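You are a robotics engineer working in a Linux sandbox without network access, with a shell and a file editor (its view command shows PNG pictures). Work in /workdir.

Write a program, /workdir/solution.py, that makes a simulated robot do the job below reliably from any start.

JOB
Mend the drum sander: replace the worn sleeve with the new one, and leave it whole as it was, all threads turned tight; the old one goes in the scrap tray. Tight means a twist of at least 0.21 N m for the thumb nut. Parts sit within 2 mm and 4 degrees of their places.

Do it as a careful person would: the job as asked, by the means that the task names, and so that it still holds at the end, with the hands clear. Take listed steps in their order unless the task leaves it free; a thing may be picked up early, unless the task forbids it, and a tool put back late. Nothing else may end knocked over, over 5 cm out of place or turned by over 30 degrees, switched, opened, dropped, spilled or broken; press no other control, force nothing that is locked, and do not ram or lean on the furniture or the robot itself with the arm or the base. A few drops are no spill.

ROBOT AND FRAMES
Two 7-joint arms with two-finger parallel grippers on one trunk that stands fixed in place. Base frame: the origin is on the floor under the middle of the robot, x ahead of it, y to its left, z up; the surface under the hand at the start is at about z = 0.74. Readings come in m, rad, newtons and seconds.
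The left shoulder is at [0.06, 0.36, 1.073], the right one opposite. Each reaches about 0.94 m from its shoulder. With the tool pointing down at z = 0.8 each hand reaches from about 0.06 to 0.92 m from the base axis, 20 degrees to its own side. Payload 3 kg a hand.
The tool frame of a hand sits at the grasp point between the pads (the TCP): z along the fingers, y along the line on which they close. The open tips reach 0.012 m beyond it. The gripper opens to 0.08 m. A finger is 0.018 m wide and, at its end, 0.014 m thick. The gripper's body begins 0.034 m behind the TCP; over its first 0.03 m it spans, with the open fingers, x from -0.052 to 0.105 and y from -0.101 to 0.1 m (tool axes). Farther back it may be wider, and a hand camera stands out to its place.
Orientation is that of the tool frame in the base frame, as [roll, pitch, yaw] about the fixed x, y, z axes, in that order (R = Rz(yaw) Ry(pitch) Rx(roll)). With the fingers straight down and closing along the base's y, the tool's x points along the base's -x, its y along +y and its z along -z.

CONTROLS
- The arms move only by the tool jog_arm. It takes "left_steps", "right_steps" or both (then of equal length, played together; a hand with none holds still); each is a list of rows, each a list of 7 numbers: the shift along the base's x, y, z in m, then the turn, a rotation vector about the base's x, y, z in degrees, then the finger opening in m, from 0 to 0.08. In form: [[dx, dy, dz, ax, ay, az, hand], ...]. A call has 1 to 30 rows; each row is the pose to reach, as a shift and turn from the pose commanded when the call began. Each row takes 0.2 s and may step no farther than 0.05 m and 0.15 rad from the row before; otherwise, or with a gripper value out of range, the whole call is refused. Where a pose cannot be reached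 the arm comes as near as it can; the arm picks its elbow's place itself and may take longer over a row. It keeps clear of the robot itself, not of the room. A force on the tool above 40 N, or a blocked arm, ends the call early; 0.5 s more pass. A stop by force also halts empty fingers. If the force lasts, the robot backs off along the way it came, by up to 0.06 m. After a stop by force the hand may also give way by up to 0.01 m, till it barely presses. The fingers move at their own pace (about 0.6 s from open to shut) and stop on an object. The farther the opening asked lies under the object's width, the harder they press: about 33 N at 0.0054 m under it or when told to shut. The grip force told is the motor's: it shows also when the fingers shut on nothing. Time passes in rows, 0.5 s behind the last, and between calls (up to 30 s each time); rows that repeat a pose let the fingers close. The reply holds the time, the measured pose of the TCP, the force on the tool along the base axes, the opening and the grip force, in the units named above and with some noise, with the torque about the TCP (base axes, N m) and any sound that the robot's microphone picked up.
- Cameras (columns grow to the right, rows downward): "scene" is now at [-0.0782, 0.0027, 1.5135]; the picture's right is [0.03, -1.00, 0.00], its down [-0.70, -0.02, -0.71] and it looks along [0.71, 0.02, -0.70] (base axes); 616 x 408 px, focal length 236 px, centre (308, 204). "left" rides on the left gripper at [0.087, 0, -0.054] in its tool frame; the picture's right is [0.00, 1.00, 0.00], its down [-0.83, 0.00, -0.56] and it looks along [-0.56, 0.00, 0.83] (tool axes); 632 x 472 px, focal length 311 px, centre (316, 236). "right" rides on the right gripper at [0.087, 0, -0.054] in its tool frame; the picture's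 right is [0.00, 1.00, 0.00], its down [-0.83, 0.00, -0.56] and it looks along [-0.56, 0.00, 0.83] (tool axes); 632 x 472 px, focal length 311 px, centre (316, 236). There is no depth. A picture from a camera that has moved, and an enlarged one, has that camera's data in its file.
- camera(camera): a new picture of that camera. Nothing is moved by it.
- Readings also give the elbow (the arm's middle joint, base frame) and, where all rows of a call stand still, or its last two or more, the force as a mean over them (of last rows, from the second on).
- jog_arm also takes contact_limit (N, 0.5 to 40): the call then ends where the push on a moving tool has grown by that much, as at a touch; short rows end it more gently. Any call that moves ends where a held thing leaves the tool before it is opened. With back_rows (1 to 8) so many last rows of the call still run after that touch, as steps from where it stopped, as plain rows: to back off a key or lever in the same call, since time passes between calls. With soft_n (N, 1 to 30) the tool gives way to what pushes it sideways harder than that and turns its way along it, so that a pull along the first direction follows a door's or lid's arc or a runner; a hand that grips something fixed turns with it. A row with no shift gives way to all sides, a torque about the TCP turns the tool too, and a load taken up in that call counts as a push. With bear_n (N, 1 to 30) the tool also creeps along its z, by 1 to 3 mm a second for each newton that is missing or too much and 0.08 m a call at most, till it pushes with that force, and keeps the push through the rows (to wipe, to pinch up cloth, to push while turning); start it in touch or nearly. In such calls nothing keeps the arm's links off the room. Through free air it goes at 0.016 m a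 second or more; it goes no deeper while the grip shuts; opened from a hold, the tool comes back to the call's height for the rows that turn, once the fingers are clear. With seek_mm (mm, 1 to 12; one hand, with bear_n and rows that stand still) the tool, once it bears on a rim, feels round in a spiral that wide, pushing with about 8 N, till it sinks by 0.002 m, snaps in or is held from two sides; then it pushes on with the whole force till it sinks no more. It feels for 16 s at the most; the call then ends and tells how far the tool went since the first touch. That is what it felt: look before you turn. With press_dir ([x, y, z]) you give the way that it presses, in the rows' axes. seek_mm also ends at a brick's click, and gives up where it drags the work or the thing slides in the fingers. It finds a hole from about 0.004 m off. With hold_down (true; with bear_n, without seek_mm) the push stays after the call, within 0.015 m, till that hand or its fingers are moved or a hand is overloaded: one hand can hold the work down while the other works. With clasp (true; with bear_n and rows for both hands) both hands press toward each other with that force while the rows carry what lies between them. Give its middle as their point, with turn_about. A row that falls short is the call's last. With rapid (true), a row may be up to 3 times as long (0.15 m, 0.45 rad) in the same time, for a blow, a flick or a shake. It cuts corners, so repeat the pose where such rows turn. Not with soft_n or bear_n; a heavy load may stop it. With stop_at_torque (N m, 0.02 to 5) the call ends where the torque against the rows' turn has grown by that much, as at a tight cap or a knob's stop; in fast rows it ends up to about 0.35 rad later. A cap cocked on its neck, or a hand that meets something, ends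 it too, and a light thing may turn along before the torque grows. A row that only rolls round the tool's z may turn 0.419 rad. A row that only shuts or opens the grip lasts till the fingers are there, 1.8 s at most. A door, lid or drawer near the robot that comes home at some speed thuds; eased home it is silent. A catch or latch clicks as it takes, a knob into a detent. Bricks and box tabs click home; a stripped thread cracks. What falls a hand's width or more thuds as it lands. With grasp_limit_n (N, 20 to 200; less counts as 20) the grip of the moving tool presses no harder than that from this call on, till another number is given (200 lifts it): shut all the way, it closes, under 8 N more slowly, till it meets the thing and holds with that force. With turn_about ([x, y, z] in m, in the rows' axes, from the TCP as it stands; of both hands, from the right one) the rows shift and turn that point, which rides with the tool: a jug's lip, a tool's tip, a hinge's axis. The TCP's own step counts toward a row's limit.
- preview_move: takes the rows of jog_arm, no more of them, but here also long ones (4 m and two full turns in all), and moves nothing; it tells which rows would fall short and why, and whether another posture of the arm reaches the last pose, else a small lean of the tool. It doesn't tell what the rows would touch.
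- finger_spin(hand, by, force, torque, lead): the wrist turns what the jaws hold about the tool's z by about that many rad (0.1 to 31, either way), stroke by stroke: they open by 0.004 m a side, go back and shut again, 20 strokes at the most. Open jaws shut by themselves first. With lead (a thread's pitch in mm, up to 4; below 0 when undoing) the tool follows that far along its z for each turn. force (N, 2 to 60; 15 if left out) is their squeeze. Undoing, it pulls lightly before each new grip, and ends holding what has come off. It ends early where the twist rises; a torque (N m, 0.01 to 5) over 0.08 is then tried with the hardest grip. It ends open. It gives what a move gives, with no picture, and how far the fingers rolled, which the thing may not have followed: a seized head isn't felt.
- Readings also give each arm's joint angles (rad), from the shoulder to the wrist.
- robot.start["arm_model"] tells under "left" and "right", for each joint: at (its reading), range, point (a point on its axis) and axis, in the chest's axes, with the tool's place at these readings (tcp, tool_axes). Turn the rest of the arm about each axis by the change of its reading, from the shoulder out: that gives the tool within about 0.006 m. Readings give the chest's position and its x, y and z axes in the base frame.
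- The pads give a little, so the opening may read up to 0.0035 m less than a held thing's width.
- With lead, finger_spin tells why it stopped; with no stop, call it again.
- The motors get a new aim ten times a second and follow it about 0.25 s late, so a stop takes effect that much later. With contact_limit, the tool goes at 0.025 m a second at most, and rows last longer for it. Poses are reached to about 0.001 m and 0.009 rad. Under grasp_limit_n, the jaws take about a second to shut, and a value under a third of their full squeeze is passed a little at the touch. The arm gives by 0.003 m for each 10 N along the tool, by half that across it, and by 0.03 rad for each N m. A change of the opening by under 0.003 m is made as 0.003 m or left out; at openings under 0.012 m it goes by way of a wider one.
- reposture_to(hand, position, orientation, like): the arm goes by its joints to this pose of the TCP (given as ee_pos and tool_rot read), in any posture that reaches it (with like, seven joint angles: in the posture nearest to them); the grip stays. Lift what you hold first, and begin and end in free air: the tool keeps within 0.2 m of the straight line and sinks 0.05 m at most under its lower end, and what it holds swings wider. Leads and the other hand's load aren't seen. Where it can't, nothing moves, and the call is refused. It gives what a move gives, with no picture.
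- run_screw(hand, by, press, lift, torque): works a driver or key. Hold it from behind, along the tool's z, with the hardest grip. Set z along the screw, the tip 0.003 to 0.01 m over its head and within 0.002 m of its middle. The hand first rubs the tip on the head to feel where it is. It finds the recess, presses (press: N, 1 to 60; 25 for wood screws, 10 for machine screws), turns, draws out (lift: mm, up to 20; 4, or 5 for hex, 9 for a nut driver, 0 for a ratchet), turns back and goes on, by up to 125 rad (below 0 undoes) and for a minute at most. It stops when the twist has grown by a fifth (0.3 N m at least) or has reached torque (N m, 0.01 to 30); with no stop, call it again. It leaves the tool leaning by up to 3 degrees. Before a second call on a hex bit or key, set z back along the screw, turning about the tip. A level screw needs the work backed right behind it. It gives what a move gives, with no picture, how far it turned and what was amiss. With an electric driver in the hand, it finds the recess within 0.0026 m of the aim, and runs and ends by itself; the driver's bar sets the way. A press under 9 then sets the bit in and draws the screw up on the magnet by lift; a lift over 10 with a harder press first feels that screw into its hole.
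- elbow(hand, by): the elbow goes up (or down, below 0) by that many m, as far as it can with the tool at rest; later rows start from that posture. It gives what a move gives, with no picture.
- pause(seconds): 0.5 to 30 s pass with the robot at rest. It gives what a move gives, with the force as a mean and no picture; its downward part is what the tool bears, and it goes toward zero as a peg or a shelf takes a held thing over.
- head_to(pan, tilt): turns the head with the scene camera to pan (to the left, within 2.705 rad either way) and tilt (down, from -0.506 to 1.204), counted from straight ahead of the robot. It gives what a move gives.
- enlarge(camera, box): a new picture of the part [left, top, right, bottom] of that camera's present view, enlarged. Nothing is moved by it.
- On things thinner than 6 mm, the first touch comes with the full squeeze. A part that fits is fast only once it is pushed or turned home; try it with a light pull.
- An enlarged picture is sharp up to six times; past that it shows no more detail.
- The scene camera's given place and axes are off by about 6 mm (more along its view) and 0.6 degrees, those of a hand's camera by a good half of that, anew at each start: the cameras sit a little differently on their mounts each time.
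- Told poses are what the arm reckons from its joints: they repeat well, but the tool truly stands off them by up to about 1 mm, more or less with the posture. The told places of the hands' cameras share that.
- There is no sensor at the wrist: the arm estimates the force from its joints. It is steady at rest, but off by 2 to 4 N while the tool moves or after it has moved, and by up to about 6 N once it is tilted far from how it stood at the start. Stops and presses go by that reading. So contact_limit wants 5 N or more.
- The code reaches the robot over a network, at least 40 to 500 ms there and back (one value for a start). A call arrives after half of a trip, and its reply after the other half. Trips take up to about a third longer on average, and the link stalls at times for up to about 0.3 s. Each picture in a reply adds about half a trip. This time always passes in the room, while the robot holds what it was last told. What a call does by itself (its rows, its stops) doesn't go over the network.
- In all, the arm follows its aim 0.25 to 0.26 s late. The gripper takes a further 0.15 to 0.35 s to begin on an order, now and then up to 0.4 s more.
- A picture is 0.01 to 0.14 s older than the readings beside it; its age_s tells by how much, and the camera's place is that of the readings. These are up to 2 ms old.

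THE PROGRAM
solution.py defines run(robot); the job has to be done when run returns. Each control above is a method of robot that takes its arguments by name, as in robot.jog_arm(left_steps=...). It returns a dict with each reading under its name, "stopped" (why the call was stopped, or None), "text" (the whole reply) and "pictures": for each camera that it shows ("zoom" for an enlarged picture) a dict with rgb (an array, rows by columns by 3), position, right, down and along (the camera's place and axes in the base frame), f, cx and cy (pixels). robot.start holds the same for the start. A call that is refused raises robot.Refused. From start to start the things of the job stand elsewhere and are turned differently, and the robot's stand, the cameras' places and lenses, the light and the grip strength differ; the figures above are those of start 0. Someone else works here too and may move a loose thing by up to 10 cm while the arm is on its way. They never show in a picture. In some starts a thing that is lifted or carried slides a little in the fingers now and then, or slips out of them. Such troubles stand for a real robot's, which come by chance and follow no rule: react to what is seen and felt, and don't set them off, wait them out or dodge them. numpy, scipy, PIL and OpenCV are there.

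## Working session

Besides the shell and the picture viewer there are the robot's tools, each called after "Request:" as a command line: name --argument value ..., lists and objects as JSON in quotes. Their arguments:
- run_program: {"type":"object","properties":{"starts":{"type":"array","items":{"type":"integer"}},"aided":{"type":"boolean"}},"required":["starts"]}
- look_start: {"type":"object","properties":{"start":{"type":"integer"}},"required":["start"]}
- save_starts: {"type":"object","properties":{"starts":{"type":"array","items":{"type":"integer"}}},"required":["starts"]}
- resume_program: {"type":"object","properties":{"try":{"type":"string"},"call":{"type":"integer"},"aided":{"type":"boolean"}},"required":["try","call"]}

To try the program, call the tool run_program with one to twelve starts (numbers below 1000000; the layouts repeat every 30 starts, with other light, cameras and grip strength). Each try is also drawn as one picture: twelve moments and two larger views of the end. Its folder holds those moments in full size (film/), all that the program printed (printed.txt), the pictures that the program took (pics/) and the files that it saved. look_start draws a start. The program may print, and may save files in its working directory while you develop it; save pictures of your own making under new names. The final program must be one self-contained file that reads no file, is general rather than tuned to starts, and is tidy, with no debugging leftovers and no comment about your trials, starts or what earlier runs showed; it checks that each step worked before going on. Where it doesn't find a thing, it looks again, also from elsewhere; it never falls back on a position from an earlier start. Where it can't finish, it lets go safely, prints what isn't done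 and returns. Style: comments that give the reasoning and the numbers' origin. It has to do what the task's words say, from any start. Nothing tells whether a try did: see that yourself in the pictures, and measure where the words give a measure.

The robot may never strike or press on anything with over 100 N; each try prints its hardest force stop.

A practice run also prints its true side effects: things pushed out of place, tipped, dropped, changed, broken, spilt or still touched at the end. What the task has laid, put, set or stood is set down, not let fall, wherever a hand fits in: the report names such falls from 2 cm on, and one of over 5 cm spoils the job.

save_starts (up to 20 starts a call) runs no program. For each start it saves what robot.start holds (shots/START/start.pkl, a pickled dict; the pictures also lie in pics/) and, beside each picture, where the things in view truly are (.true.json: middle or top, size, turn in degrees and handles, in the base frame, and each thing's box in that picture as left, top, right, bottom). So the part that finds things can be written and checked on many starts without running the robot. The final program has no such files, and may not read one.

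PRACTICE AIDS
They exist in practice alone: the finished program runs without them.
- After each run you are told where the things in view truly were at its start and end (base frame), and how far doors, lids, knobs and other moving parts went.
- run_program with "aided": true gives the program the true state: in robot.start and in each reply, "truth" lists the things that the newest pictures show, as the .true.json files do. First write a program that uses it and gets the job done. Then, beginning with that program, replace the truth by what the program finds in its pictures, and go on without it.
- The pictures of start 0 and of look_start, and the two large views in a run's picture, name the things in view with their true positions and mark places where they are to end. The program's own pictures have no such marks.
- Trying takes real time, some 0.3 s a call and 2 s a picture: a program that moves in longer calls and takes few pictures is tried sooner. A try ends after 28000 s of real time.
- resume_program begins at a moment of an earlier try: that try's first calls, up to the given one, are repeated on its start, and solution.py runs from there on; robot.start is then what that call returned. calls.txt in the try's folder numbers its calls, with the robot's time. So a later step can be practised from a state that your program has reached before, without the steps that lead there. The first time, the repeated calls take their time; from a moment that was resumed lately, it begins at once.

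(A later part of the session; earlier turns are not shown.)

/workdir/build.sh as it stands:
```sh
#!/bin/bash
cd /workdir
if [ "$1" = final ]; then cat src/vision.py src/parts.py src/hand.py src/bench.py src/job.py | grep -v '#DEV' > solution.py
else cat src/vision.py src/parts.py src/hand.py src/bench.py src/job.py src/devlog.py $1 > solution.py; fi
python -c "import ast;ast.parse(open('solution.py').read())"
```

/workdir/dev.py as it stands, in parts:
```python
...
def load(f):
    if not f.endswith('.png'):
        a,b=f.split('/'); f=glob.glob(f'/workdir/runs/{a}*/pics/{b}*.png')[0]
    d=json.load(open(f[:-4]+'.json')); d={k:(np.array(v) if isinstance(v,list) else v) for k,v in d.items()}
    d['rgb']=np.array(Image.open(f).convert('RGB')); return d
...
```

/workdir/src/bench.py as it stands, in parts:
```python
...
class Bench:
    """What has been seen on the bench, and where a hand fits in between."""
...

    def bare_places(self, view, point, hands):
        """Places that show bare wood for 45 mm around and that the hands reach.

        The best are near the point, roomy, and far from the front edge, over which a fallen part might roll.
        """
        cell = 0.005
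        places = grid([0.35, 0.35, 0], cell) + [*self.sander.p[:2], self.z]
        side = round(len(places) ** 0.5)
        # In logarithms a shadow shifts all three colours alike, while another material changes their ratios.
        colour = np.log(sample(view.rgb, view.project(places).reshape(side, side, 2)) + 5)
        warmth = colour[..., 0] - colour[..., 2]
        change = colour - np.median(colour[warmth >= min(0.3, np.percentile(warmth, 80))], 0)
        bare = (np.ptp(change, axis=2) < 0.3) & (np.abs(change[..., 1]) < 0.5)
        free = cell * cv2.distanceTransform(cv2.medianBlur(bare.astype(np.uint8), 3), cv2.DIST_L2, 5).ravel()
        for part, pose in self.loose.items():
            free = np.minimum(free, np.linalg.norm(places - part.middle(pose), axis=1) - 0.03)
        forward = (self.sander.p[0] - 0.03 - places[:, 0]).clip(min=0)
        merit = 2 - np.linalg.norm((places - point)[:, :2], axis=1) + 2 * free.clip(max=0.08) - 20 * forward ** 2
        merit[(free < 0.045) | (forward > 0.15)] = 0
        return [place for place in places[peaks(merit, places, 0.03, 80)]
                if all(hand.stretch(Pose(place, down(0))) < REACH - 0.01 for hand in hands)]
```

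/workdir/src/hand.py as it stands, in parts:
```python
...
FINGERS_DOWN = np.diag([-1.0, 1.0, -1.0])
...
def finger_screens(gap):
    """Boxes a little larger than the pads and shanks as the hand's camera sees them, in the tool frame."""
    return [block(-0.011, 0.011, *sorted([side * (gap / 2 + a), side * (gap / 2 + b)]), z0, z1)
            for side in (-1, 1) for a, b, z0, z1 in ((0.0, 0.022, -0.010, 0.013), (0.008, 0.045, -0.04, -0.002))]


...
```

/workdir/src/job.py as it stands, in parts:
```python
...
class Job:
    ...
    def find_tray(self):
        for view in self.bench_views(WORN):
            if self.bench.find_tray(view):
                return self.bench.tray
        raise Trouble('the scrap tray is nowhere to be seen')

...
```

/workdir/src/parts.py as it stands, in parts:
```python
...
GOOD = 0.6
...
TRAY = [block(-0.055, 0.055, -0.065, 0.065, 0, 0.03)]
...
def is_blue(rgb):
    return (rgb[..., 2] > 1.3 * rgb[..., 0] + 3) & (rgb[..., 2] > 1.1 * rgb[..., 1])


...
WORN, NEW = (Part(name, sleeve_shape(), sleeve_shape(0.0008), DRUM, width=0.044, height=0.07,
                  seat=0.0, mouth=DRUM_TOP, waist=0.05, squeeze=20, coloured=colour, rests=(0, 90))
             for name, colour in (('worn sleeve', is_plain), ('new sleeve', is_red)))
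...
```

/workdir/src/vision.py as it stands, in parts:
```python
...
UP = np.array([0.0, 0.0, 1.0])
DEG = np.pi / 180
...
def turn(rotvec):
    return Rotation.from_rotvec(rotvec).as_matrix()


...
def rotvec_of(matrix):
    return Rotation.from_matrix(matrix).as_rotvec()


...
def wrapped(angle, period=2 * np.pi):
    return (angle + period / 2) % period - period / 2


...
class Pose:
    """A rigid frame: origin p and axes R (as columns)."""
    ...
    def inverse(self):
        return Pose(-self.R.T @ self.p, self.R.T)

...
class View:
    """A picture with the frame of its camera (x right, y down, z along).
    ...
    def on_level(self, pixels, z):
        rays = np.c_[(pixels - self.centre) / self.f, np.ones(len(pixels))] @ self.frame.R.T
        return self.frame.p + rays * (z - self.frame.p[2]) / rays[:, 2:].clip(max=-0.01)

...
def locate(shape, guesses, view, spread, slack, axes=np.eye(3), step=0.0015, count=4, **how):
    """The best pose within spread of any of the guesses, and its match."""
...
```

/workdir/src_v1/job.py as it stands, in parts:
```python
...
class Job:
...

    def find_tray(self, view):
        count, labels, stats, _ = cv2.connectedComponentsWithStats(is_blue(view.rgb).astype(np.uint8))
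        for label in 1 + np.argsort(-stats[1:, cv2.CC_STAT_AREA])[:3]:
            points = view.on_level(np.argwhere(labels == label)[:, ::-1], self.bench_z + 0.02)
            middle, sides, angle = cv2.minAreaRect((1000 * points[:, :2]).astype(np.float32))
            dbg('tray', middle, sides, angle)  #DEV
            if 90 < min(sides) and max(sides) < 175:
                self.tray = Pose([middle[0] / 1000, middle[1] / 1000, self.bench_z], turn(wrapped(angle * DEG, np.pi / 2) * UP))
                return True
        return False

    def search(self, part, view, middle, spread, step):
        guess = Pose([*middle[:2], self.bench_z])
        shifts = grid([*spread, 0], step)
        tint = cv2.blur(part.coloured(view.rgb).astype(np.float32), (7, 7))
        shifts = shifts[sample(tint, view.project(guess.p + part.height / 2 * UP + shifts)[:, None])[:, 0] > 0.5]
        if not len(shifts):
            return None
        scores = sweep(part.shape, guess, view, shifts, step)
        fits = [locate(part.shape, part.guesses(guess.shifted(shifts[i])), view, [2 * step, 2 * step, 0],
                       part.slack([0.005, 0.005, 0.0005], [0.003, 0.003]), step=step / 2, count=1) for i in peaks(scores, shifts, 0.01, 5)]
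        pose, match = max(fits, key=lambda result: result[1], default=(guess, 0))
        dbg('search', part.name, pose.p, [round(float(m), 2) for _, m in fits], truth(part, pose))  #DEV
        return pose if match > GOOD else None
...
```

```bash
cd /workdir && python3 - <<'E'
s=open('src/bench.py').read()
a=s.index("    def find_tray(self, view):"); b=s.index("    def bare_places")
new='''    def find_tray(self, view):
        """Looks for the tray at the largest blue patches of the view; tells whether it is there."""
        slack = [0.01, 0.01, 0.001, 1e-3, 1e-3, 0.2]

        def refined(guess):
            # The walls' inner edges run close beside the outer ones; a finer search tells them apart.
            return locate(TRAY, [guess], view, [0.014, 0.014, 0], slack, step=0.002, count=8)
        unmoved, unmoved_match = refined(self.tray) if self.tray else (None, 0)
        _, labels, stats, _ = cv2.connectedComponentsWithStats(is_blue(view.rgb).astype(np.uint8))
        for label in 1 + np.argsort(-stats[1:, cv2.CC_STAT_AREA])[:3]:
            middle = np.median(view.on_level(np.argwhere(labels == label)[:, ::-1], self.z + 0.015), 0)
            guesses = [Pose([*middle[:2], self.z], turn(yaw * DEG * UP)) for yaw in range(-90, 90, 6)]
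            pose, match = refined(locate(TRAY, guesses, view, [0.06, 0.06, 0], slack, step=0.004)[0])
            dbg('tray', pose.p, rotvec_of(pose.R)[2] / DEG, round(match, 2), round(unmoved_match, 2))  #DEV
            # Half hidden, the tray fits nearly as well when turned by a quarter; in doubt it has not moved.
            if unmoved_match > max(GOOD, match - 0.05):
                pose, match = unmoved, unmoved_match
            if match > GOOD:
                self.tray = pose
                return True
        return False

'''
open('src/bench.py','w').write(s[:a]+new+s[b:])
E
cat src/vision.py src/parts.py src/hand.py src/bench.py src/job.py | grep -v '#DEV' > cand.py
cat > t21.py <<'E'
import json,sys,glob,re,numpy as np
from PIL import Image
import final_043 as O, cand as N
from cand import *
def pic(p):
    d=json.load(open(p[:-4]+'.json')); d['rgb']=np.array(Image.open(p).convert('RGB')); return d
CAM=Pose([0.087,0,-0.054],turn(rotvec_of(np.column_stack([[0,1,0],[-0.83,0,-0.56],[-0.56,0,0.83]]))))
rng=np.random.default_rng(int(sys.argv[1]))
runs=sorted(glob.glob('runs/043_*')+glob.glob('runs/046_*')+glob.glob('runs/048_*'))[int(sys.argv[1])::2]
for r in runs:
    s=int(r.split('start')[1])
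    T=json.load(open(f'shots/{s%30}/pics/000_scene.true.json'))
    T=T if isinstance(T,list) else T.get('things',T)
    t=[x for x in T if x['name']=='scrap tray'][0]; p=np.array(t.get('middle') or t.get('top'),float); p[2]=0.74
    f=[x for x in sorted(glob.glob(r+'/pics/*.png')) if re.search(r'(left|right).png',x) and int(x.split('/')[-1][:3])>100]
    def view(M):
        v=M.View(pic(f[0])); tool=v.told*CAM.inverse()
        v.screens=[(M.finger_screens(0.043),tool),(M.WORN.shape,tool*Pose([0,0,0.061],FINGERS_DOWN))]; return v
    def go(M,prior):
        b=M.Bench(Pose([0.7,0,0.796])); b.tray=prior
        if not b.find_tray(view(M)): return '   none   '
        return '%4.1fmm%4.0f'%(1000*np.linalg.norm((b.tray.p-p)[:2]),abs(wrapped(rotvec_of(b.tray.R)[2],np.pi))/DEG)
    def off(d,a):
        w=rng.uniform(0,2*np.pi); return Pose(p+d*np.array([np.cos(w),np.sin(w),0]),turn(rng.uniform(-a,a)*DEG*UP))
    print(s,f[0].split('/')[-1],'old',go(O,None),'| new',go(N,off(0.006,2)),'| moved',*[go(N,q) for q in (off(0.025,2),Pose(p+[0,0.03,0]),Pose(p+[-0.04,0,0]),off(0.09,20))],flush=True)
E
(python3 t21.py 0 > /tmp/a0.txt 2>&1 & python3 t21.py 1 > /tmp/a1.txt 2>&1; wait); sort /tmp/a0.txt /tmp/a1.txt
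```

```text
            ~^^^
            ~^^^
    print(s,f[0].split('/')[-1],'old',go(O,None),'| new',go(N,off(0.006,2)),'| moved',*[go(N,q) for q in (off(0.025,2),Pose(p+[0,0.03,0]),Pose(p+[-0.04,0,0]),off(0.09,20))],flush=True)
    print(s,f[0].split('/')[-1],'old',go(O,None),'| new',go(N,off(0.006,2)),'| moved',*[go(N,q) for q in (off(0.025,2),Pose(p+[0,0.03,0]),Pose(p+[-0.04,0,0]),off(0.09,20))],flush=True)
  File "/workdir/t21.py", line 25, in <module>
  File "/workdir/t21.py", line 25, in <module>
IndexError: list index out of range
IndexError: list index out of range
Traceback (most recent call last):
Traceback (most recent call last):
```

```bash
cd /workdir && for r in runs/04[368]_*; do echo $r $(ls $r/pics 2>/dev/null| grep -E "(left|right).png" | tr '\n' ' '); done; df -h . | tail -1
```

```text
runs/043_start218
runs/043_start219
runs/043_start220
runs/043_start221
runs/043_start222
runs/043_start223
runs/043_start224
runs/043_start225
runs/043_start226
runs/043_start227
runs/043_start228
runs/043_start229
runs/046_start320
runs/046_start321
runs/046_start322
runs/046_start323
runs/046_start324
runs/046_start325
runs/046_start326
runs/046_start327
runs/046_start328
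runs/046_start329
runs/048_start330 000_left.png 000_right.png 001_left.png 002_right.png 011_right.png 033_left.png 155_left.png 165_left.png
runs/048_start331 000_left.png 000_right.png 001_left.png 002_right.png 011_right.png 033_left.png 148_left.png 159_left.png
runs/048_start332 000_left.png 000_right.png 001_left.png 002_right.png 011_right.png 033_left.png 137_left.png 148_left.png
runs/048_start333 000_left.png 000_right.png 001_left.png 002_right.png 011_left.png 033_right.png 146_left.png 157_left.png
runs/048_start334 000_left.png 000_right.png 001_left.png 002_right.png 011_left.png 035_right.png 152_left.png 161_left.png
runs/048_start335 000_left.png 000_right.png 001_left.png 002_right.png 011_right.png 033_left.png 145_left.png 155_left.png
runs/048_start336 000_left.png 000_right.png 001_left.png 002_right.png 011_left.png 033_right.png 147_left.png 156_left.png
runs/048_start337 000_left.png 000_right.png 001_left.png 002_right.png 011_left.png 033_right.png 138_right.png 149_right.png
/dev/vda        252G  2.0G   80G   3% /
```

```bash
cd /workdir && sed -i "s#glob.glob('runs/043_\*')+glob.glob('runs/046_\*')+##" t21.py && (python3 t21.py 0 > /tmp/a0.txt 2>&1 & python3 t21.py 1 > /tmp/a1.txt 2>&1; wait); sort /tmp/a0.txt /tmp/a1.txt
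```

```text
330 155_left.png old  1.3mm   0 | new  1.3mm   0 | moved  1.3mm   0  1.3mm   0  1.3mm   0  1.3mm   0
331 148_left.png old  4.3mm   0 | new  4.3mm   0 | moved  4.3mm   0  4.3mm   0  4.3mm   0  4.3mm   0
332 137_left.png old  2.9mm   0 | new  2.8mm   0 | moved  2.9mm   0  2.9mm   0  2.9mm   0  2.9mm   0
333 146_left.png old  5.3mm   0 | new  5.3mm   0 | moved  5.3mm   0  5.3mm   0  5.3mm   0  5.3mm   0
334 152_left.png old  2.2mm   0 | new  2.2mm   0 | moved  2.2mm   0  2.2mm   0  2.2mm   0  2.2mm   0
335 145_left.png old  2.3mm   0 | new  1.9mm   0 | moved  2.3mm   0  2.3mm   0  2.3mm   0  2.3mm   0
336 147_left.png old  4.3mm   0 | new  4.3mm   0 | moved  4.3mm   0  4.3mm   0  4.3mm   0  4.3mm   0
337 138_right.png old 11.2mm  90 | new  1.4mm   0 | moved 11.2mm  90 11.2mm  90 11.2mm  90 11.2mm  90
```

```bash
cd /workdir && ./build.sh final && cmp solution.py cand.py && cp solution.py final_049.py && diff final_043.py solution.py; grep -n -E "DEV|dbg|truth|open\(|Spy" solution.py; awk 'length>120' solution.py | wc -l
```

```text
933a934,939
>         slack = [0.01, 0.01, 0.001, 1e-3, 1e-3, 0.2]
> 
>         def refined(guess):
>             # The walls' inner edges run close beside the outer ones; a finer search tells them apart.
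>             return locate(TRAY, [guess], view, [0.014, 0.014, 0], slack, step=0.002, count=8)
>         unmoved, unmoved_match = refined(self.tray) if self.tray else (None, 0)
938,941c944,947
<             slack = [0.01, 0.01, 0.001, 1e-3, 1e-3, 0.2]
<             pose, _ = locate(TRAY, guesses, view, [0.06, 0.06, 0], slack, step=0.004)
<             # The walls' inner edges run close beside the outer ones; a finer search tells them apart.
<             pose, match = locate(TRAY, [pose], view, [0.014, 0.014, 0], slack, step=0.002, count=8)
---
>             pose, match = refined(locate(TRAY, guesses, view, [0.06, 0.06, 0], slack, step=0.004)[0])
>             # Half hidden, the tray fits nearly as well when turned by a quarter; in doubt it has not moved.
>             if unmoved_match > max(GOOD, match - 0.05):
>                 pose, match = unmoved, unmoved_match
0
```

Request:
run_program --starts '[427,428,429,430,431,432,433,434,435,436,437,438]' --aided false

```text
start 427: the program ran to its end; ended at 769 s after 234 calls; force stops 0; side effects: none; picture: runs/049_start427/film.png
truly, at the start (base frame, m): new sleeve middle [0.574, -0.368, 0.775], turned 0.0 degrees; clamp washer middle [0.7, -0.105, 0.868], turned -90.0 degrees; thumb nut middle [0.7, -0.105, 0.881], turned -90.0 degrees; worn sleeve middle [0.7, -0.105, 0.831], turned -90.0 degrees; scrap tray top [0.67, 0.165, 0.744], turned -90.0 degrees; scrap tray middle [0.67, 0.165, 0.755], turned -90.0 degrees; sander leaflet middle [0.86, 0.274, 0.873], turned -86.0 degrees; drum sander middle [0.727, -0.105, 0.813], turned -90.0 degrees
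truly, at the end (base frame, m): new sleeve middle [0.7, -0.106, 0.831], turned 0.0 degrees; clamp washer middle [0.7, -0.106, 0.868], turned -81.0 degrees; thumb nut middle [0.7, -0.105, 0.881], turned -143.0 degrees; worn sleeve middle [0.681, 0.167, 0.779], turned -121.0 degrees; scrap tray top [0.67, 0.165, 0.744], turned -90.0 degrees
truly, parts that move: white mailer tuck flap turns from 90 (shut) to 0 (open) degrees: -0 at the start, -0 to -0 on the way, -0 at the end; white mailer lid turns from 90 (shut) to 0 (open) degrees: -0 at the start, -0 to -0 on the way, -0 at the end; white mailer left lid wing turns from 90 (shut) to 0 (open) degrees: 0 at the start, 0 to 0 on the way, 0 at the end; white mailer right lid wing turns from 90 (shut) to 0 (open) degrees: 0 at the start, 0 to 0 on the way, 0 at the end; white mailer back wall turns from 90 (shut) to 0 (open) degrees: -0 at the start, -0 to -0 on the way, -0 at the end; white mailer left back ear turns from 90 (shut) to 0 (open) degrees: 0 at the start, 0 to 0 on the way, 0 at the end; white mailer right back ear turns from 90 (shut) to 0 (open) degrees: 0 at the start, 0 to 0 on the way, 0 at the end
Done: the new sleeve is on, the thumb nut is tight, and the worn sleeve is in the scrap tray.

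start 428: the program ran to its end; ended at 870 s after 248 calls; force stops 0; side effects: none; picture: runs/049_start428/film.png
truly, at the start (base frame, m): new sleeve middle [0.627, -0.199, 0.775], turned -141.0 degrees; clamp washer middle [0.7, -0.055, 0.868], turned -90.0 degrees; thumb nut middle [0.7, -0.055, 0.881], turned -90.0 degrees; worn sleeve middle [0.7, -0.055, 0.831], turned -90.0 degrees; scrap tray top [0.67, 0.215, 0.744], turned -90.0 degrees; scrap tray middle [0.67, 0.215, 0.755], turned -90.0 degrees; drum sander middle [0.727, -0.055, 0.813], turned -90.0 degrees; mailer leaflet middle [0.883, -0.445, 0.873], turned 90.0 degrees
truly, at the end (base frame, m): new sleeve middle [0.699, -0.054, 0.831], turned -161.0 degrees; clamp washer middle [0.7, -0.054, 0.868], turned -58.0 degrees; thumb nut middle [0.7, -0.055, 0.881], turned -113.0 degrees; worn sleeve middle [0.67, 0.215, 0.779], turned -60.0 degrees; scrap tray top [0.67, 0.215, 0.744], turned -90.0 degrees; scrap tray middle [0.67, 0.215, 0.755], turned -90.0 degrees
truly, parts that move: white mailer tuck flap turns from 90 (shut) to 0 (open) degrees: -0 at the start, -0 to -0 on the way, -0 at the end; white mailer lid turns from 90 (shut) to 0 (open) degrees: -0 at the start, -0 to -0 on the way, -0 at the end; white mailer left lid wing turns from 90 (shut) to 0 (open) degrees: 0 at the start, 0 to 0 on the way, 0 at the end; white mailer right lid wing turns from 90 (shut) to 0 (open) degrees: 0 at the start, 0 to 0 on the way, 0 at the end; white mailer back wall turns from 90 (shut) to 0 (open) degrees: -0 at the start, -0 to -0 on the way, -0 at the end; white mailer left back ear turns from 90 (shut) to 0 (open) degrees: 0 at the start, 0 to 0 on the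 way, 0 at the end; white mailer right back ear turns from 90 (shut) to 0 (open) degrees: 0 at the start, 0 to 0 on the way, 0 at the end
Trouble: the thumb nut is no longer where it was
Done: the new sleeve is on, the thumb nut is tight, and the worn sleeve is in the scrap tray.

start 429: the program ran to its end; ended at 911 s after 270 calls; force stops 0; side effects: none; picture: runs/049_start429/film.png
truly, at the start (base frame, m): new sleeve middle [0.532, -0.209, 0.775], turned -63.0 degrees; clamp washer middle [0.7, -0.005, 0.868], turned -90.0 degrees; thumb nut middle [0.7, -0.005, 0.881], turned -90.0 degrees; worn sleeve middle [0.7, -0.005, 0.831], turned -90.0 degrees; scrap tray top [0.67, 0.265, 0.744], turned -90.0 degrees; scrap tray middle [0.67, 0.265, 0.755], turned -90.0 degrees; drum sander middle [0.727, -0.005, 0.813], turned -90.0 degrees; sander leaflet middle [0.854, 0.389, 0.873], turned -93.0 degrees
truly, at the end (base frame, m): new sleeve middle [0.699, -0.005, 0.831], turned -77.0 degrees; clamp washer middle [0.7, -0.005, 0.868], turned -84.0 degrees; thumb nut middle [0.7, -0.005, 0.881], turned -166.0 degrees; worn sleeve middle [0.67, 0.265, 0.779], turned -61.0 degrees; scrap tray top [0.67, 0.265, 0.744], turned -90.0 degrees; scrap tray middle [0.67, 0.265, 0.755], turned -90.0 degrees
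truly, parts that move: white mailer tuck flap turns from 90 (shut) to 0 (open) degrees: -0 at the start, -0 to -0 on the way, -0 at the end; white mailer lid turns from 90 (shut) to 0 (open) degrees: -0 at the start, -0 to -0 on the way, -0 at the end; white mailer left lid wing turns from 90 (shut) to 0 (open) degrees: 0 at the start, 0 to 0 on the way, 0 at the end; white mailer right lid wing turns from 90 (shut) to 0 (open) degrees: 0 at the start, 0 to 0 on the way, 0 at the end; white mailer back wall turns from 90 (shut) to 0 (open) degrees: -0 at the start, -0 to -0 on the way, -0 at the end; white mailer left back ear turns from 90 (shut) to 0 (open) degrees: 0 at the start, 0 to 0 on the way, 0 at the end; white mailer right back ear turns from 90 (shut) to 0 (open) degrees: 0 at the start, 0 to 0 on the way, 0 at the end
Trouble: the clamp washer is no longer where it was
Done: the new sleeve is on, the thumb nut is tight, and the worn sleeve is in the scrap tray.

start 430: the program ran to its end; ended at 843 s after 262 calls; force stops 0; side effects: none; picture: runs/049_start430/film.png
truly, at the start (base frame, m): new sleeve middle [0.685, -0.17, 0.775], turned 104.0 degrees; clamp washer middle [0.7, -0.005, 0.868], turned -90.0 degrees; thumb nut middle [0.7, -0.005, 0.881], turned -90.0 degrees; worn sleeve middle [0.7, -0.005, 0.831], turned -90.0 degrees; scrap tray top [0.67, 0.265, 0.744], turned -90.0 degrees; scrap tray middle [0.67, 0.265, 0.755], turned -90.0 degrees; drum sander middle [0.727, -0.005, 0.813], turned -90.0 degrees; sander leaflet middle [0.912, 0.386, 0.873], turned -88.0 degrees
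truly, at the end (base frame, m): new sleeve middle [0.699, -0.005, 0.831], turned -163.0 degrees; clamp washer middle [0.7, -0.005, 0.868], turned -123.0 degrees; thumb nut middle [0.7, -0.005, 0.881], turned -142.0 degrees; worn sleeve middle [0.683, 0.271, 0.766], turned -90.0 degrees; scrap tray top [0.67, 0.265, 0.744], turned -90.0 degrees; scrap tray middle [0.67, 0.265, 0.755], turned -90.0 degrees
truly, parts that move: white mailer tuck flap turns from 90 (shut) to 0 (open) degrees: -0 at the start, -0 to -0 on the way, -0 at the end; white mailer lid turns from 90 (shut) to 0 (open) degrees: -0 at the start, -0 to -0 on the way, -0 at the end; white mailer left lid wing turns from 90 (shut) to 0 (open) degrees: 0 at the start, 0 to 0 on the way, 0 at the end; white mailer right lid wing turns from 90 (shut) to 0 (open) degrees: 0 at the start, 0 to 0 on the way, 0 at the end; white mailer back wall turns from 90 (shut) to 0 (open) degrees: -0 at the start, -0 to -0 on the way, -0 at the end; white mailer left back ear turns from 90 (shut) to 0 (open) degrees: 0 at the start, 0 to 0 on the way, 0 at the end; white mailer right back ear turns from 90 (shut) to 0 (open) degrees: 0 at the start, 0 to 0 on the way, 0 at the end
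Trouble: stopped in row 28 (right hand): the held thing left the tool; the commanded pose is now the measured one
Trouble: stopped in row 5 (left hand): the held thing left the tool; the commanded pose is now the measured one
Trouble: the clamp washer is no longer where it was
Done: the new sleeve is on, the thumb nut is tight, and the worn sleeve is in the scrap tray.

start 431: the program ran to its end; ended at 861 s after 251 calls; force stops 0; side effects: none; picture: runs/049_start431/film.png
truly, at the start (base frame, m): new sleeve middle [0.623, -0.246, 0.775], turned 64.0 degrees; clamp washer middle [0.7, -0.055, 0.868], turned -90.0 degrees; thumb nut middle [0.7, -0.055, 0.881], turned -90.0 degrees; worn sleeve middle [0.7, -0.055, 0.831], turned -90.0 degrees; scrap tray top [0.67, 0.215, 0.744], turned -90.0 degrees; scrap tray middle [0.67, 0.215, 0.755], turned -90.0 degrees; sander leaflet middle [0.85, 0.337, 0.873], turned -92.0 degrees; drum sander middle [0.727, -0.055, 0.813], turned -90.0 degrees
truly, at the end (base frame, m): new sleeve middle [0.7, -0.054, 0.831], turned 66.0 degrees; clamp washer middle [0.7, -0.054, 0.868], turned -86.0 degrees; thumb nut middle [0.7, -0.055, 0.881], turned -108.0 degrees; worn sleeve middle [0.67, 0.215, 0.779], turned -45.0 degrees; scrap tray top [0.67, 0.215, 0.744], turned -90.0 degrees; scrap tray middle [0.67, 0.215, 0.755], turned -90.0 degrees
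truly, parts that move: white mailer tuck flap turns from 90 (shut) to 0 (open) degrees: -0 at the start, -0 to -0 on the way, -0 at the end; white mailer lid turns from 90 (shut) to 0 (open) degrees: -0 at the start, -0 to -0 on the way, -0 at the end; white mailer left lid wing turns from 90 (shut) to 0 (open) degrees: 0 at the start, 0 to 0 on the way, 0 at the end; white mailer right lid wing turns from 90 (shut) to 0 (open) degrees: 0 at the start, 0 to 0 on the way, 0 at the end; white mailer back wall turns from 90 (shut) to 0 (open) degrees: -0 at the start, -0 to -0 on the way, -0 at the end; white mailer left back ear turns from 90 (shut) to 0 (open) degrees: 0 at the start, 0 to 0 on the way, 0 at the end; white mailer right back ear turns from 90 (shut) to 0 (open) degrees: 0 at the start, 0 to 0 on the way, 0 at the end
Done: the new sleeve is on, the thumb nut is tight, and the worn sleeve is in the scrap tray.

start 432: the program ran to its end; ended at 831 s after 237 calls; force stops 0; side effects: none; picture: runs/049_start432/film.png
truly, at the start (base frame, m): new sleeve middle [0.56, -0.089, 0.775], turned 134.0 degrees; clamp washer middle [0.7, -0.005, 0.868], turned -90.0 degrees; thumb nut middle [0.7, -0.005, 0.881], turned -90.0 degrees; worn sleeve middle [0.7, -0.005, 0.831], turned -90.0 degrees; scrap tray top [0.67, 0.265, 0.744], turned -90.0 degrees; scrap tray middle [0.67, 0.265, 0.755], turned -90.0 degrees; sander leaflet middle [0.847, 0.395, 0.873], turned -91.0 degrees
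truly, at the end (base frame, m): new sleeve middle [0.699, -0.006, 0.831], turned 140.0 degrees; clamp washer middle [0.7, -0.005, 0.868], turned -98.0 degrees; thumb nut middle [0.699, -0.005, 0.881], turned 173.0 degrees; worn sleeve middle [0.672, 0.265, 0.779], turned -60.0 degrees; scrap tray top [0.67, 0.265, 0.744], turned -90.0 degrees; scrap tray middle [0.67, 0.265, 0.755], turned -90.0 degrees
truly, parts that move: white mailer tuck flap turns from 90 (shut) to 0 (open) degrees: -0 at the start, -0 to -0 on the way, -0 at the end; white mailer lid turns from 90 (shut) to 0 (open) degrees: -0 at the start, -0 to -0 on the way, -0 at the end; white mailer left lid wing turns from 90 (shut) to 0 (open) degrees: 0 at the start, 0 to 0 on the way, 0 at the end; white mailer right lid wing turns from 90 (shut) to 0 (open) degrees: 0 at the start, 0 to 0 on the way, 0 at the end; white mailer back wall turns from 90 (shut) to 0 (open) degrees: -0 at the start, -0 to -0 on the way, -0 at the end; white mailer left back ear turns from 90 (shut) to 0 (open) degrees: 0 at the start, 0 to 0 on the way, 0 at the end; white mailer right back ear turns from 90 (shut) to 0 (open) degrees: 0 at the start, 0 to 0 on the way, 0 at the end
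Done: the new sleeve is on, the thumb nut is tight, and the worn sleeve is in the scrap tray.

start 433: the program ran to its end; ended at 823 s after 256 calls; force stops 0; side effects: none; picture: runs/049_start433/film.png
truly, at the start (base frame, m): new sleeve middle [0.641, -0.239, 0.775], turned 168.0 degrees; clamp washer middle [0.7, -0.055, 0.868], turned -90.0 degrees; thumb nut middle [0.7, -0.055, 0.881], turned -90.0 degrees; worn sleeve middle [0.7, -0.055, 0.831], turned -90.0 degrees; scrap tray top [0.67, 0.215, 0.744], turned -90.0 degrees; scrap tray middle [0.67, 0.215, 0.755], turned -90.0 degrees; drum sander middle [0.727, -0.055, 0.813], turned -90.0 degrees; sander leaflet middle [0.894, 0.325, 0.873], turned -83.0 degrees
truly, at the end (base frame, m): new sleeve middle [0.699, -0.055, 0.831], turned 163.0 degrees; clamp washer middle [0.699, -0.055, 0.868], turned 174.0 degrees; thumb nut middle [0.699, -0.055, 0.881], turned -72.0 degrees; worn sleeve middle [0.671, 0.215, 0.779], turned -60.0 degrees; scrap tray top [0.67, 0.215, 0.744], turned -90.0 degrees; scrap tray middle [0.67, 0.215, 0.755], turned -90.0 degrees
truly, parts that move: white mailer tuck flap turns from 90 (shut) to 0 (open) degrees: -0 at the start, -0 to -0 on the way, -0 at the end; white mailer lid turns from 90 (shut) to 0 (open) degrees: -0 at the start, -0 to -0 on the way, -0 at the end; white mailer left lid wing turns from 90 (shut) to 0 (open) degrees: 0 at the start, 0 to 0 on the way, 0 at the end; white mailer right lid wing turns from 90 (shut) to 0 (open) degrees: 0 at the start, 0 to 0 on the way, 0 at the end; white mailer back wall turns from 90 (shut) to 0 (open) degrees: -0 at the start, -0 to -0 on the way, -0 at the end; white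 mailer left back ear turns from 90 (shut) to 0 (open) degrees: 0 at the start, 0 to 0 on the way, 0 at the end; white mailer right back ear turns from 90 (shut) to 0 (open) degrees: 0 at the start, 0 to 0 on the way, 0 at the end
Trouble: the clamp washer is no longer where it was
Done: the new sleeve is on, the thumb nut is tight, and the worn sleeve is in the scrap tray.

start 434: the program ran to its end; ended at 912 s after 248 calls; force stops 0; side effects: none; picture: runs/049_start434/film.png
truly, at the start (base frame, m): new sleeve middle [0.568, -0.266, 0.775], turned -27.0 degrees; clamp washer middle [0.7, -0.055, 0.868], turned -90.0 degrees; thumb nut middle [0.7, -0.055, 0.881], turned -90.0 degrees; worn sleeve middle [0.7, -0.055, 0.831], turned -90.0 degrees; scrap tray top [0.67, 0.215, 0.744], turned -90.0 degrees; scrap tray middle [0.67, 0.215, 0.755], turned -90.0 degrees
truly, at the end (base frame, m): new sleeve middle [0.7, -0.055, 0.831], turned -21.0 degrees; clamp washer middle [0.7, -0.054, 0.868], turned -150.0 degrees; thumb nut middle [0.7, -0.055, 0.881], turned -144.0 degrees; worn sleeve middle [0.67, 0.215, 0.779], turned -45.0 degrees; scrap tray top [0.67, 0.215, 0.744], turned -90.0 degrees; scrap tray middle [0.67, 0.215, 0.755], turned -90.0 degrees
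truly, parts that move: white mailer tuck flap turns from 90 (shut) to 0 (open) degrees: -0 at the start, -0 to -0 on the way, -0 at the end; white mailer lid turns from 90 (shut) to 0 (open) degrees: -0 at the start, -0 to -0 on the way, -0 at the end; white mailer left lid wing turns from 90 (shut) to 0 (open) degrees: 0 at the start, 0 to 0 on the way, 0 at the end; white mailer right lid wing turns from 90 (shut) to 0 (open) degrees: 0 at the start, 0 to 0 on the way, 0 at the end; white mailer back wall turns from 90 (shut) to 0 (open) degrees: -0 at the start, -0 to -0 on the way, -0 at the end; white mailer left back ear turns from 90 (shut) to 0 (open) degrees: 0 at the start, 0 to 0 on the way, 0 at the end; white mailer right back ear turns from 90 (shut) to 0 (open) degrees: 0 at the start, 0 to 0 on the way, 0 at the end
Trouble: the new sleeve is no longer where it was
Done: the new sleeve is on, the thumb nut is tight, and the worn sleeve is in the scrap tray.

start 435: the program ran to its end; ended at 851 s after 248 calls; force stops 0; side effects: none; picture: runs/049_start435/film.png
truly, at the start (base frame, m): new sleeve middle [0.48, -0.157, 0.775], turned -105.0 degrees; clamp washer middle [0.65, -0.005, 0.868], turned -90.0 degrees; thumb nut middle [0.65, -0.005, 0.881], turned -90.0 degrees; worn sleeve middle [0.65, -0.005, 0.831], turned -90.0 degrees; scrap tray top [0.62, 0.265, 0.744], turned -90.0 degrees; scrap tray middle [0.62, 0.265, 0.755], turned -90.0 degrees; mailer leaflet middle [0.833, -0.395, 0.873], turned 90.0 degrees; drum sander middle [0.677, -0.005, 0.813], turned -90.0 degrees
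truly, at the end (base frame, m): new sleeve middle [0.65, -0.004, 0.831], turned -112.0 degrees; clamp washer middle [0.65, -0.004, 0.868], turned -88.0 degrees; thumb nut middle [0.65, -0.005, 0.881], turned -150.0 degrees; worn sleeve middle [0.62, 0.264, 0.779], turned -40.0 degrees; scrap tray top [0.62, 0.265, 0.744], turned -90.0 degrees; scrap tray middle [0.62, 0.265, 0.755], turned -90.0 degrees
truly, parts that move: white mailer tuck flap turns from 90 (shut) to 0 (open) degrees: -0 at the start, -0 to -0 on the way, -0 at the end; white mailer lid turns from 90 (shut) to 0 (open) degrees: -0 at the start, -0 to -0 on the way, -0 at the end; white mailer left lid wing turns from 90 (shut) to 0 (open) degrees: 0 at the start, 0 to 0 on the way, 0 at the end; white mailer right lid wing turns from 90 (shut) to 0 (open) degrees: 0 at the start, 0 to 0 on the way, 0 at the end; white mailer back wall turns from 90 (shut) to 0 (open) degrees: -0 at the start, -0 to -0 on the way, -0 at the end; white mailer left back ear turns from 90 (shut) to 0 (open) degrees: 0 at the start, 0 to 0 on the way, 0 at the end; white mailer right back ear turns from 90 (shut) to 0 (open) degrees: 0 at the start, 0 to 0 on the way, 0 at the end
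Done: the new sleeve is on, the thumb nut is tight, and the worn sleeve is in the scrap tray.

start 436: the program ran to its end; ended at 840 s after 244 calls; force stops 0; side effects: none; picture: runs/049_start436/film.png
truly, at the start (base frame, m): new sleeve middle [0.629, -0.305, 0.775], turned -34.0 degrees; clamp washer middle [0.7, -0.055, 0.868], turned -90.0 degrees; thumb nut middle [0.7, -0.055, 0.881], turned -90.0 degrees; worn sleeve middle [0.7, -0.055, 0.831], turned -90.0 degrees; scrap tray top [0.67, 0.215, 0.744], turned -90.0 degrees; scrap tray middle [0.67, 0.215, 0.755], turned -90.0 degrees; sander leaflet middle [0.884, 0.329, 0.873], turned -82.0 degrees; drum sander middle [0.727, -0.055, 0.813], turned -90.0 degrees; mailer leaflet middle [0.883, -0.445, 0.873], turned 90.0 degrees; white mailer tuck flap middle [0.897, -0.025, 0.741], turned to -0.0 degrees (shut 90.0, open 0.0); white mailer right lid wing middle [0.976, 0.078, 0.741], turned to 0.0 degrees (shut 90.0, open 0.0)
truly, at the end (base frame, m): new sleeve middle [0.7, -0.055, 0.831], turned -30.0 degrees; clamp washer middle [0.7, -0.054, 0.868], turned -86.0 degrees; thumb nut middle [0.7, -0.055, 0.881], turned -114.0 degrees; worn sleeve middle [0.67, 0.215, 0.779], turned -60.0 degrees; scrap tray top [0.67, 0.215, 0.744], turned -90.0 degrees; scrap tray middle [0.67, 0.215, 0.755], turned -90.0 degrees
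truly, parts that move: white mailer tuck flap turns from 90 (shut) to 0 (open) degrees: -0 at the start, -0 to -0 on the way, -0 at the end; white mailer right lid wing turns from 90 (shut) to 0 (open) degrees: 0 at the start, 0 to 0 on the way, 0 at the end; white mailer lid turns from 90 (shut) to 0 (open) degrees: -0 at the start, -0 to -0 on the way, -0 at the end; white mailer left lid wing turns from 90 (shut) to 0 (open) degrees: 0 at the start, 0 to 0 on the way, 0 at the end; white mailer back wall turns from 90 (shut) to 0 (open) degrees: -0 at the start, -0 to -0 on the way, -0 at the end; white mailer left back ear turns from 90 (shut) to 0 (open) degrees: 0 at the start, 0 to 0 on the way, 0 at the end; white mailer right back ear turns from 90 (shut) to 0 (open) degrees: 0 at the start, 0 to 0 on the way, 0 at the end
Done: the new sleeve is on, the thumb nut is tight, and the worn sleeve is in the scrap tray.

start 437: the program ran to its end; ended at 859 s after 242 calls; force stops 0; side effects: none; picture: runs/049_start437/film.png
truly, at the start (base frame, m): new sleeve middle [0.622, -0.312, 0.775], turned 127.0 degrees; clamp washer middle [0.7, -0.055, 0.868], turned -90.0 degrees; thumb nut middle [0.7, -0.055, 0.881], turned -90.0 degrees; worn sleeve middle [0.7, -0.055, 0.831], turned -90.0 degrees; scrap tray top [0.67, 0.215, 0.744], turned -90.0 degrees; scrap tray middle [0.67, 0.215, 0.755], turned -90.0 degrees; drum sander middle [0.727, -0.055, 0.813], turned -90.0 degrees; sander leaflet middle [0.915, 0.335, 0.873], turned -95.0 degrees
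truly, at the end (base frame, m): new sleeve middle [0.699, -0.055, 0.831], turned 123.0 degrees; clamp washer middle [0.699, -0.055, 0.868], turned 112.0 degrees; thumb nut middle [0.699, -0.055, 0.881], turned 102.0 degrees; worn sleeve middle [0.67, 0.215, 0.779], turned -45.0 degrees; scrap tray top [0.67, 0.215, 0.744], turned -90.0 degrees; scrap tray middle [0.67, 0.215, 0.755], turned -90.0 degrees
truly, parts that move: white mailer tuck flap turns from 90 (shut) to 0 (open) degrees: -0 at the start, -0 to -0 on the way, -0 at the end; white mailer lid turns from 90 (shut) to 0 (open) degrees: -0 at the start, -0 to -0 on the way, -0 at the end; white mailer left lid wing turns from 90 (shut) to 0 (open) degrees: 0 at the start, 0 to 0 on the way, 0 at the end; white mailer right lid wing turns from 90 (shut) to 0 (open) degrees: 0 at the start, 0 to 0 on the way, 0 at the end; white mailer back wall turns from 90 (shut) to 0 (open) degrees: -0 at the start, -0 to -0 on the way, -0 at the end; white mailer left back ear turns from 90 (shut) to 0 (open) degrees: 0 at the start, 0 to 0 on the way, 0 at the end; white mailer right back ear turns from 90 (shut) to 0 (open) degrees: 0 at the start, 0 to 0 on the way, 0 at the end
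Done: the new sleeve is on, the thumb nut is tight, and the worn sleeve is in the scrap tray.

start 438: the program ran to its end; ended at 804 s after 233 calls; force stops 0; side effects: none; picture: runs/049_start438/film.png
truly, at the start (base frame, m): new sleeve middle [0.527, -0.023, 0.775], turned 73.0 degrees; clamp washer middle [0.7, 0.045, 0.868], turned -90.0 degrees; thumb nut middle [0.7, 0.045, 0.881], turned -90.0 degrees; worn sleeve middle [0.7, 0.045, 0.831], turned -90.0 degrees; scrap tray top [0.67, 0.315, 0.744], turned -90.0 degrees; drum sander middle [0.727, 0.045, 0.813], turned -90.0 degrees; scrap tray middle [0.67, 0.315, 0.755], turned -90.0 degrees; mailer leaflet middle [0.883, -0.345, 0.873], turned 90.0 degrees
truly, at the end (base frame, m): new sleeve middle [0.7, 0.045, 0.831], turned 78.0 degrees; clamp washer middle [0.7, 0.045, 0.868], turned -95.0 degrees; thumb nut middle [0.7, 0.045, 0.881], turned -82.0 degrees; worn sleeve middle [0.67, 0.315, 0.779], turned -60.0 degrees; scrap tray top [0.67, 0.315, 0.744], turned -90.0 degrees; scrap tray middle [0.67, 0.315, 0.755], turned -90.0 degrees
truly, parts that move: white mailer tuck flap turns from 90 (shut) to 0 (open) degrees: -0 at the start, -0 to -0 on the way, -0 at the end; white mailer lid turns from 90 (shut) to 0 (open) degrees: -0 at the start, -0 to -0 on the way, -0 at the end; white mailer left lid wing turns from 90 (shut) to 0 (open) degrees: 0 at the start, 0 to 0 on the way, 0 at the end; white mailer right lid wing turns from 90 (shut) to 0 (open) degrees: 0 at the start, 0 to 0 on the way, 0 at the end; white mailer back wall turns from 90 (shut) to 0 (open) degrees: -0 at the start, -0 to -0 on the way, -0 at the end; white mailer left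 back ear turns from 90 (shut) to 0 (open) degrees: 0 at the start, 0 to 0 on the way, 0 at the end; white mailer right back ear turns from 90 (shut) to 0 (open) degrees: 0 at the start, 0 to 0 on the way, 0 at the end
Done: the new sleeve is on, the thumb nut is tight, and the worn sleeve is in the scrap tray.
```

```bash
cd /workdir && for s in 427 430; do ls runs/049_start$s/pics | grep png | tr '\n' ' '; echo; done; cat > mont.py <<'E'
import sys,glob
from PIL import Image,ImageDraw
d,a,b,out=sys.argv[1],int(sys.argv[2]),int(sys.argv[3]),sys.argv[4]
f=[x for x in sorted(glob.glob(d+'/pics/*.png')) if a<=int(x.split('/')[-1][:3])<=b]
W=Image.new('RGB',(1600,300*((len(f)+3)//4)))
for i,k in enumerate(f):
    im=Image.open(k).convert('RGB'); im.thumbnail((400,300)); ImageDraw.Draw(im).text((4,4),k.split('/')[-1],fill='yellow'); W.paste(im,((i%4)*400,(i//4)*300))
W.save(out)
E
python3 mont.py runs/049_start427 108 152 pics/m427.png; python3 mont.py runs/049_start430 120 185 pics/m430.png
```

```text
000_left.png 000_right.png 000_scene.png 001_left.png 002_right.png 007_scene.png 008_zoom.png 011_left.png 013_zoom.png 017_zoom.png 020_zoom.png 022_zoom.png 033_right.png 036_zoom.png 040_zoom.png 043_zoom.png 045_zoom.png 052_zoom.png 054_zoom.png 062_zoom.png 071_zoom.png 077_zoom.png 085_zoom.png 086_zoom.png 091_zoom.png 097_zoom.png 101_zoom.png 109_zoom.png 110_zoom.png 116_zoom.png 122_zoom.png 123_zoom.png 126_zoom.png 134_zoom.png 138_right.png 140_right.png 144_zoom.png 151_zoom.png 152_right.png 154_zoom.png 158_zoom.png 167_zoom.png 170_zoom.png 171_zoom.png 179_zoom.png 182_zoom.png 185_zoom.png 192_zoom.png 196_zoom.png 197_zoom.png 207_zoom.png 210_zoom.png 215_zoom.png 222_zoom.png 225_zoom.png 226_zoom.png 237_zoom.png 245_zoom.png 251_zoom.png 256_zoom.png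 264_zoom.png 
000_left.png 000_right.png 000_scene.png 001_left.png 002_right.png 007_scene.png 008_zoom.png 011_right.png 013_zoom.png 017_zoom.png 020_zoom.png 022_zoom.png 033_left.png 036_zoom.png 040_zoom.png 043_zoom.png 045_zoom.png 052_zoom.png 059_zoom.png 066_zoom.png 073_zoom.png 079_zoom.png 089_zoom.png 090_zoom.png 100_zoom.png 103_right.png 105_zoom.png 109_zoom.png 117_zoom.png 118_zoom.png 126_zoom.png 132_zoom.png 133_zoom.png 137_zoom.png 147_zoom.png 156_zoom.png 161_zoom.png 164_left.png 166_zoom.png 170_zoom.png 174_zoom.png 182_zoom.png 186_zoom.png 187_zoom.png 197_zoom.png 203_zoom.png 206_zoom.png 209_zoom.png 213_zoom.png 221_zoom.png 225_zoom.png 226_zoom.png 235_zoom.png 238_zoom.png 242_zoom.png 249_zoom.png 252_zoom.png 253_zoom.png 263_zoom.png 271_zoom.png 280_zoom.png 288_zoom.png 294_zoom.png 
```

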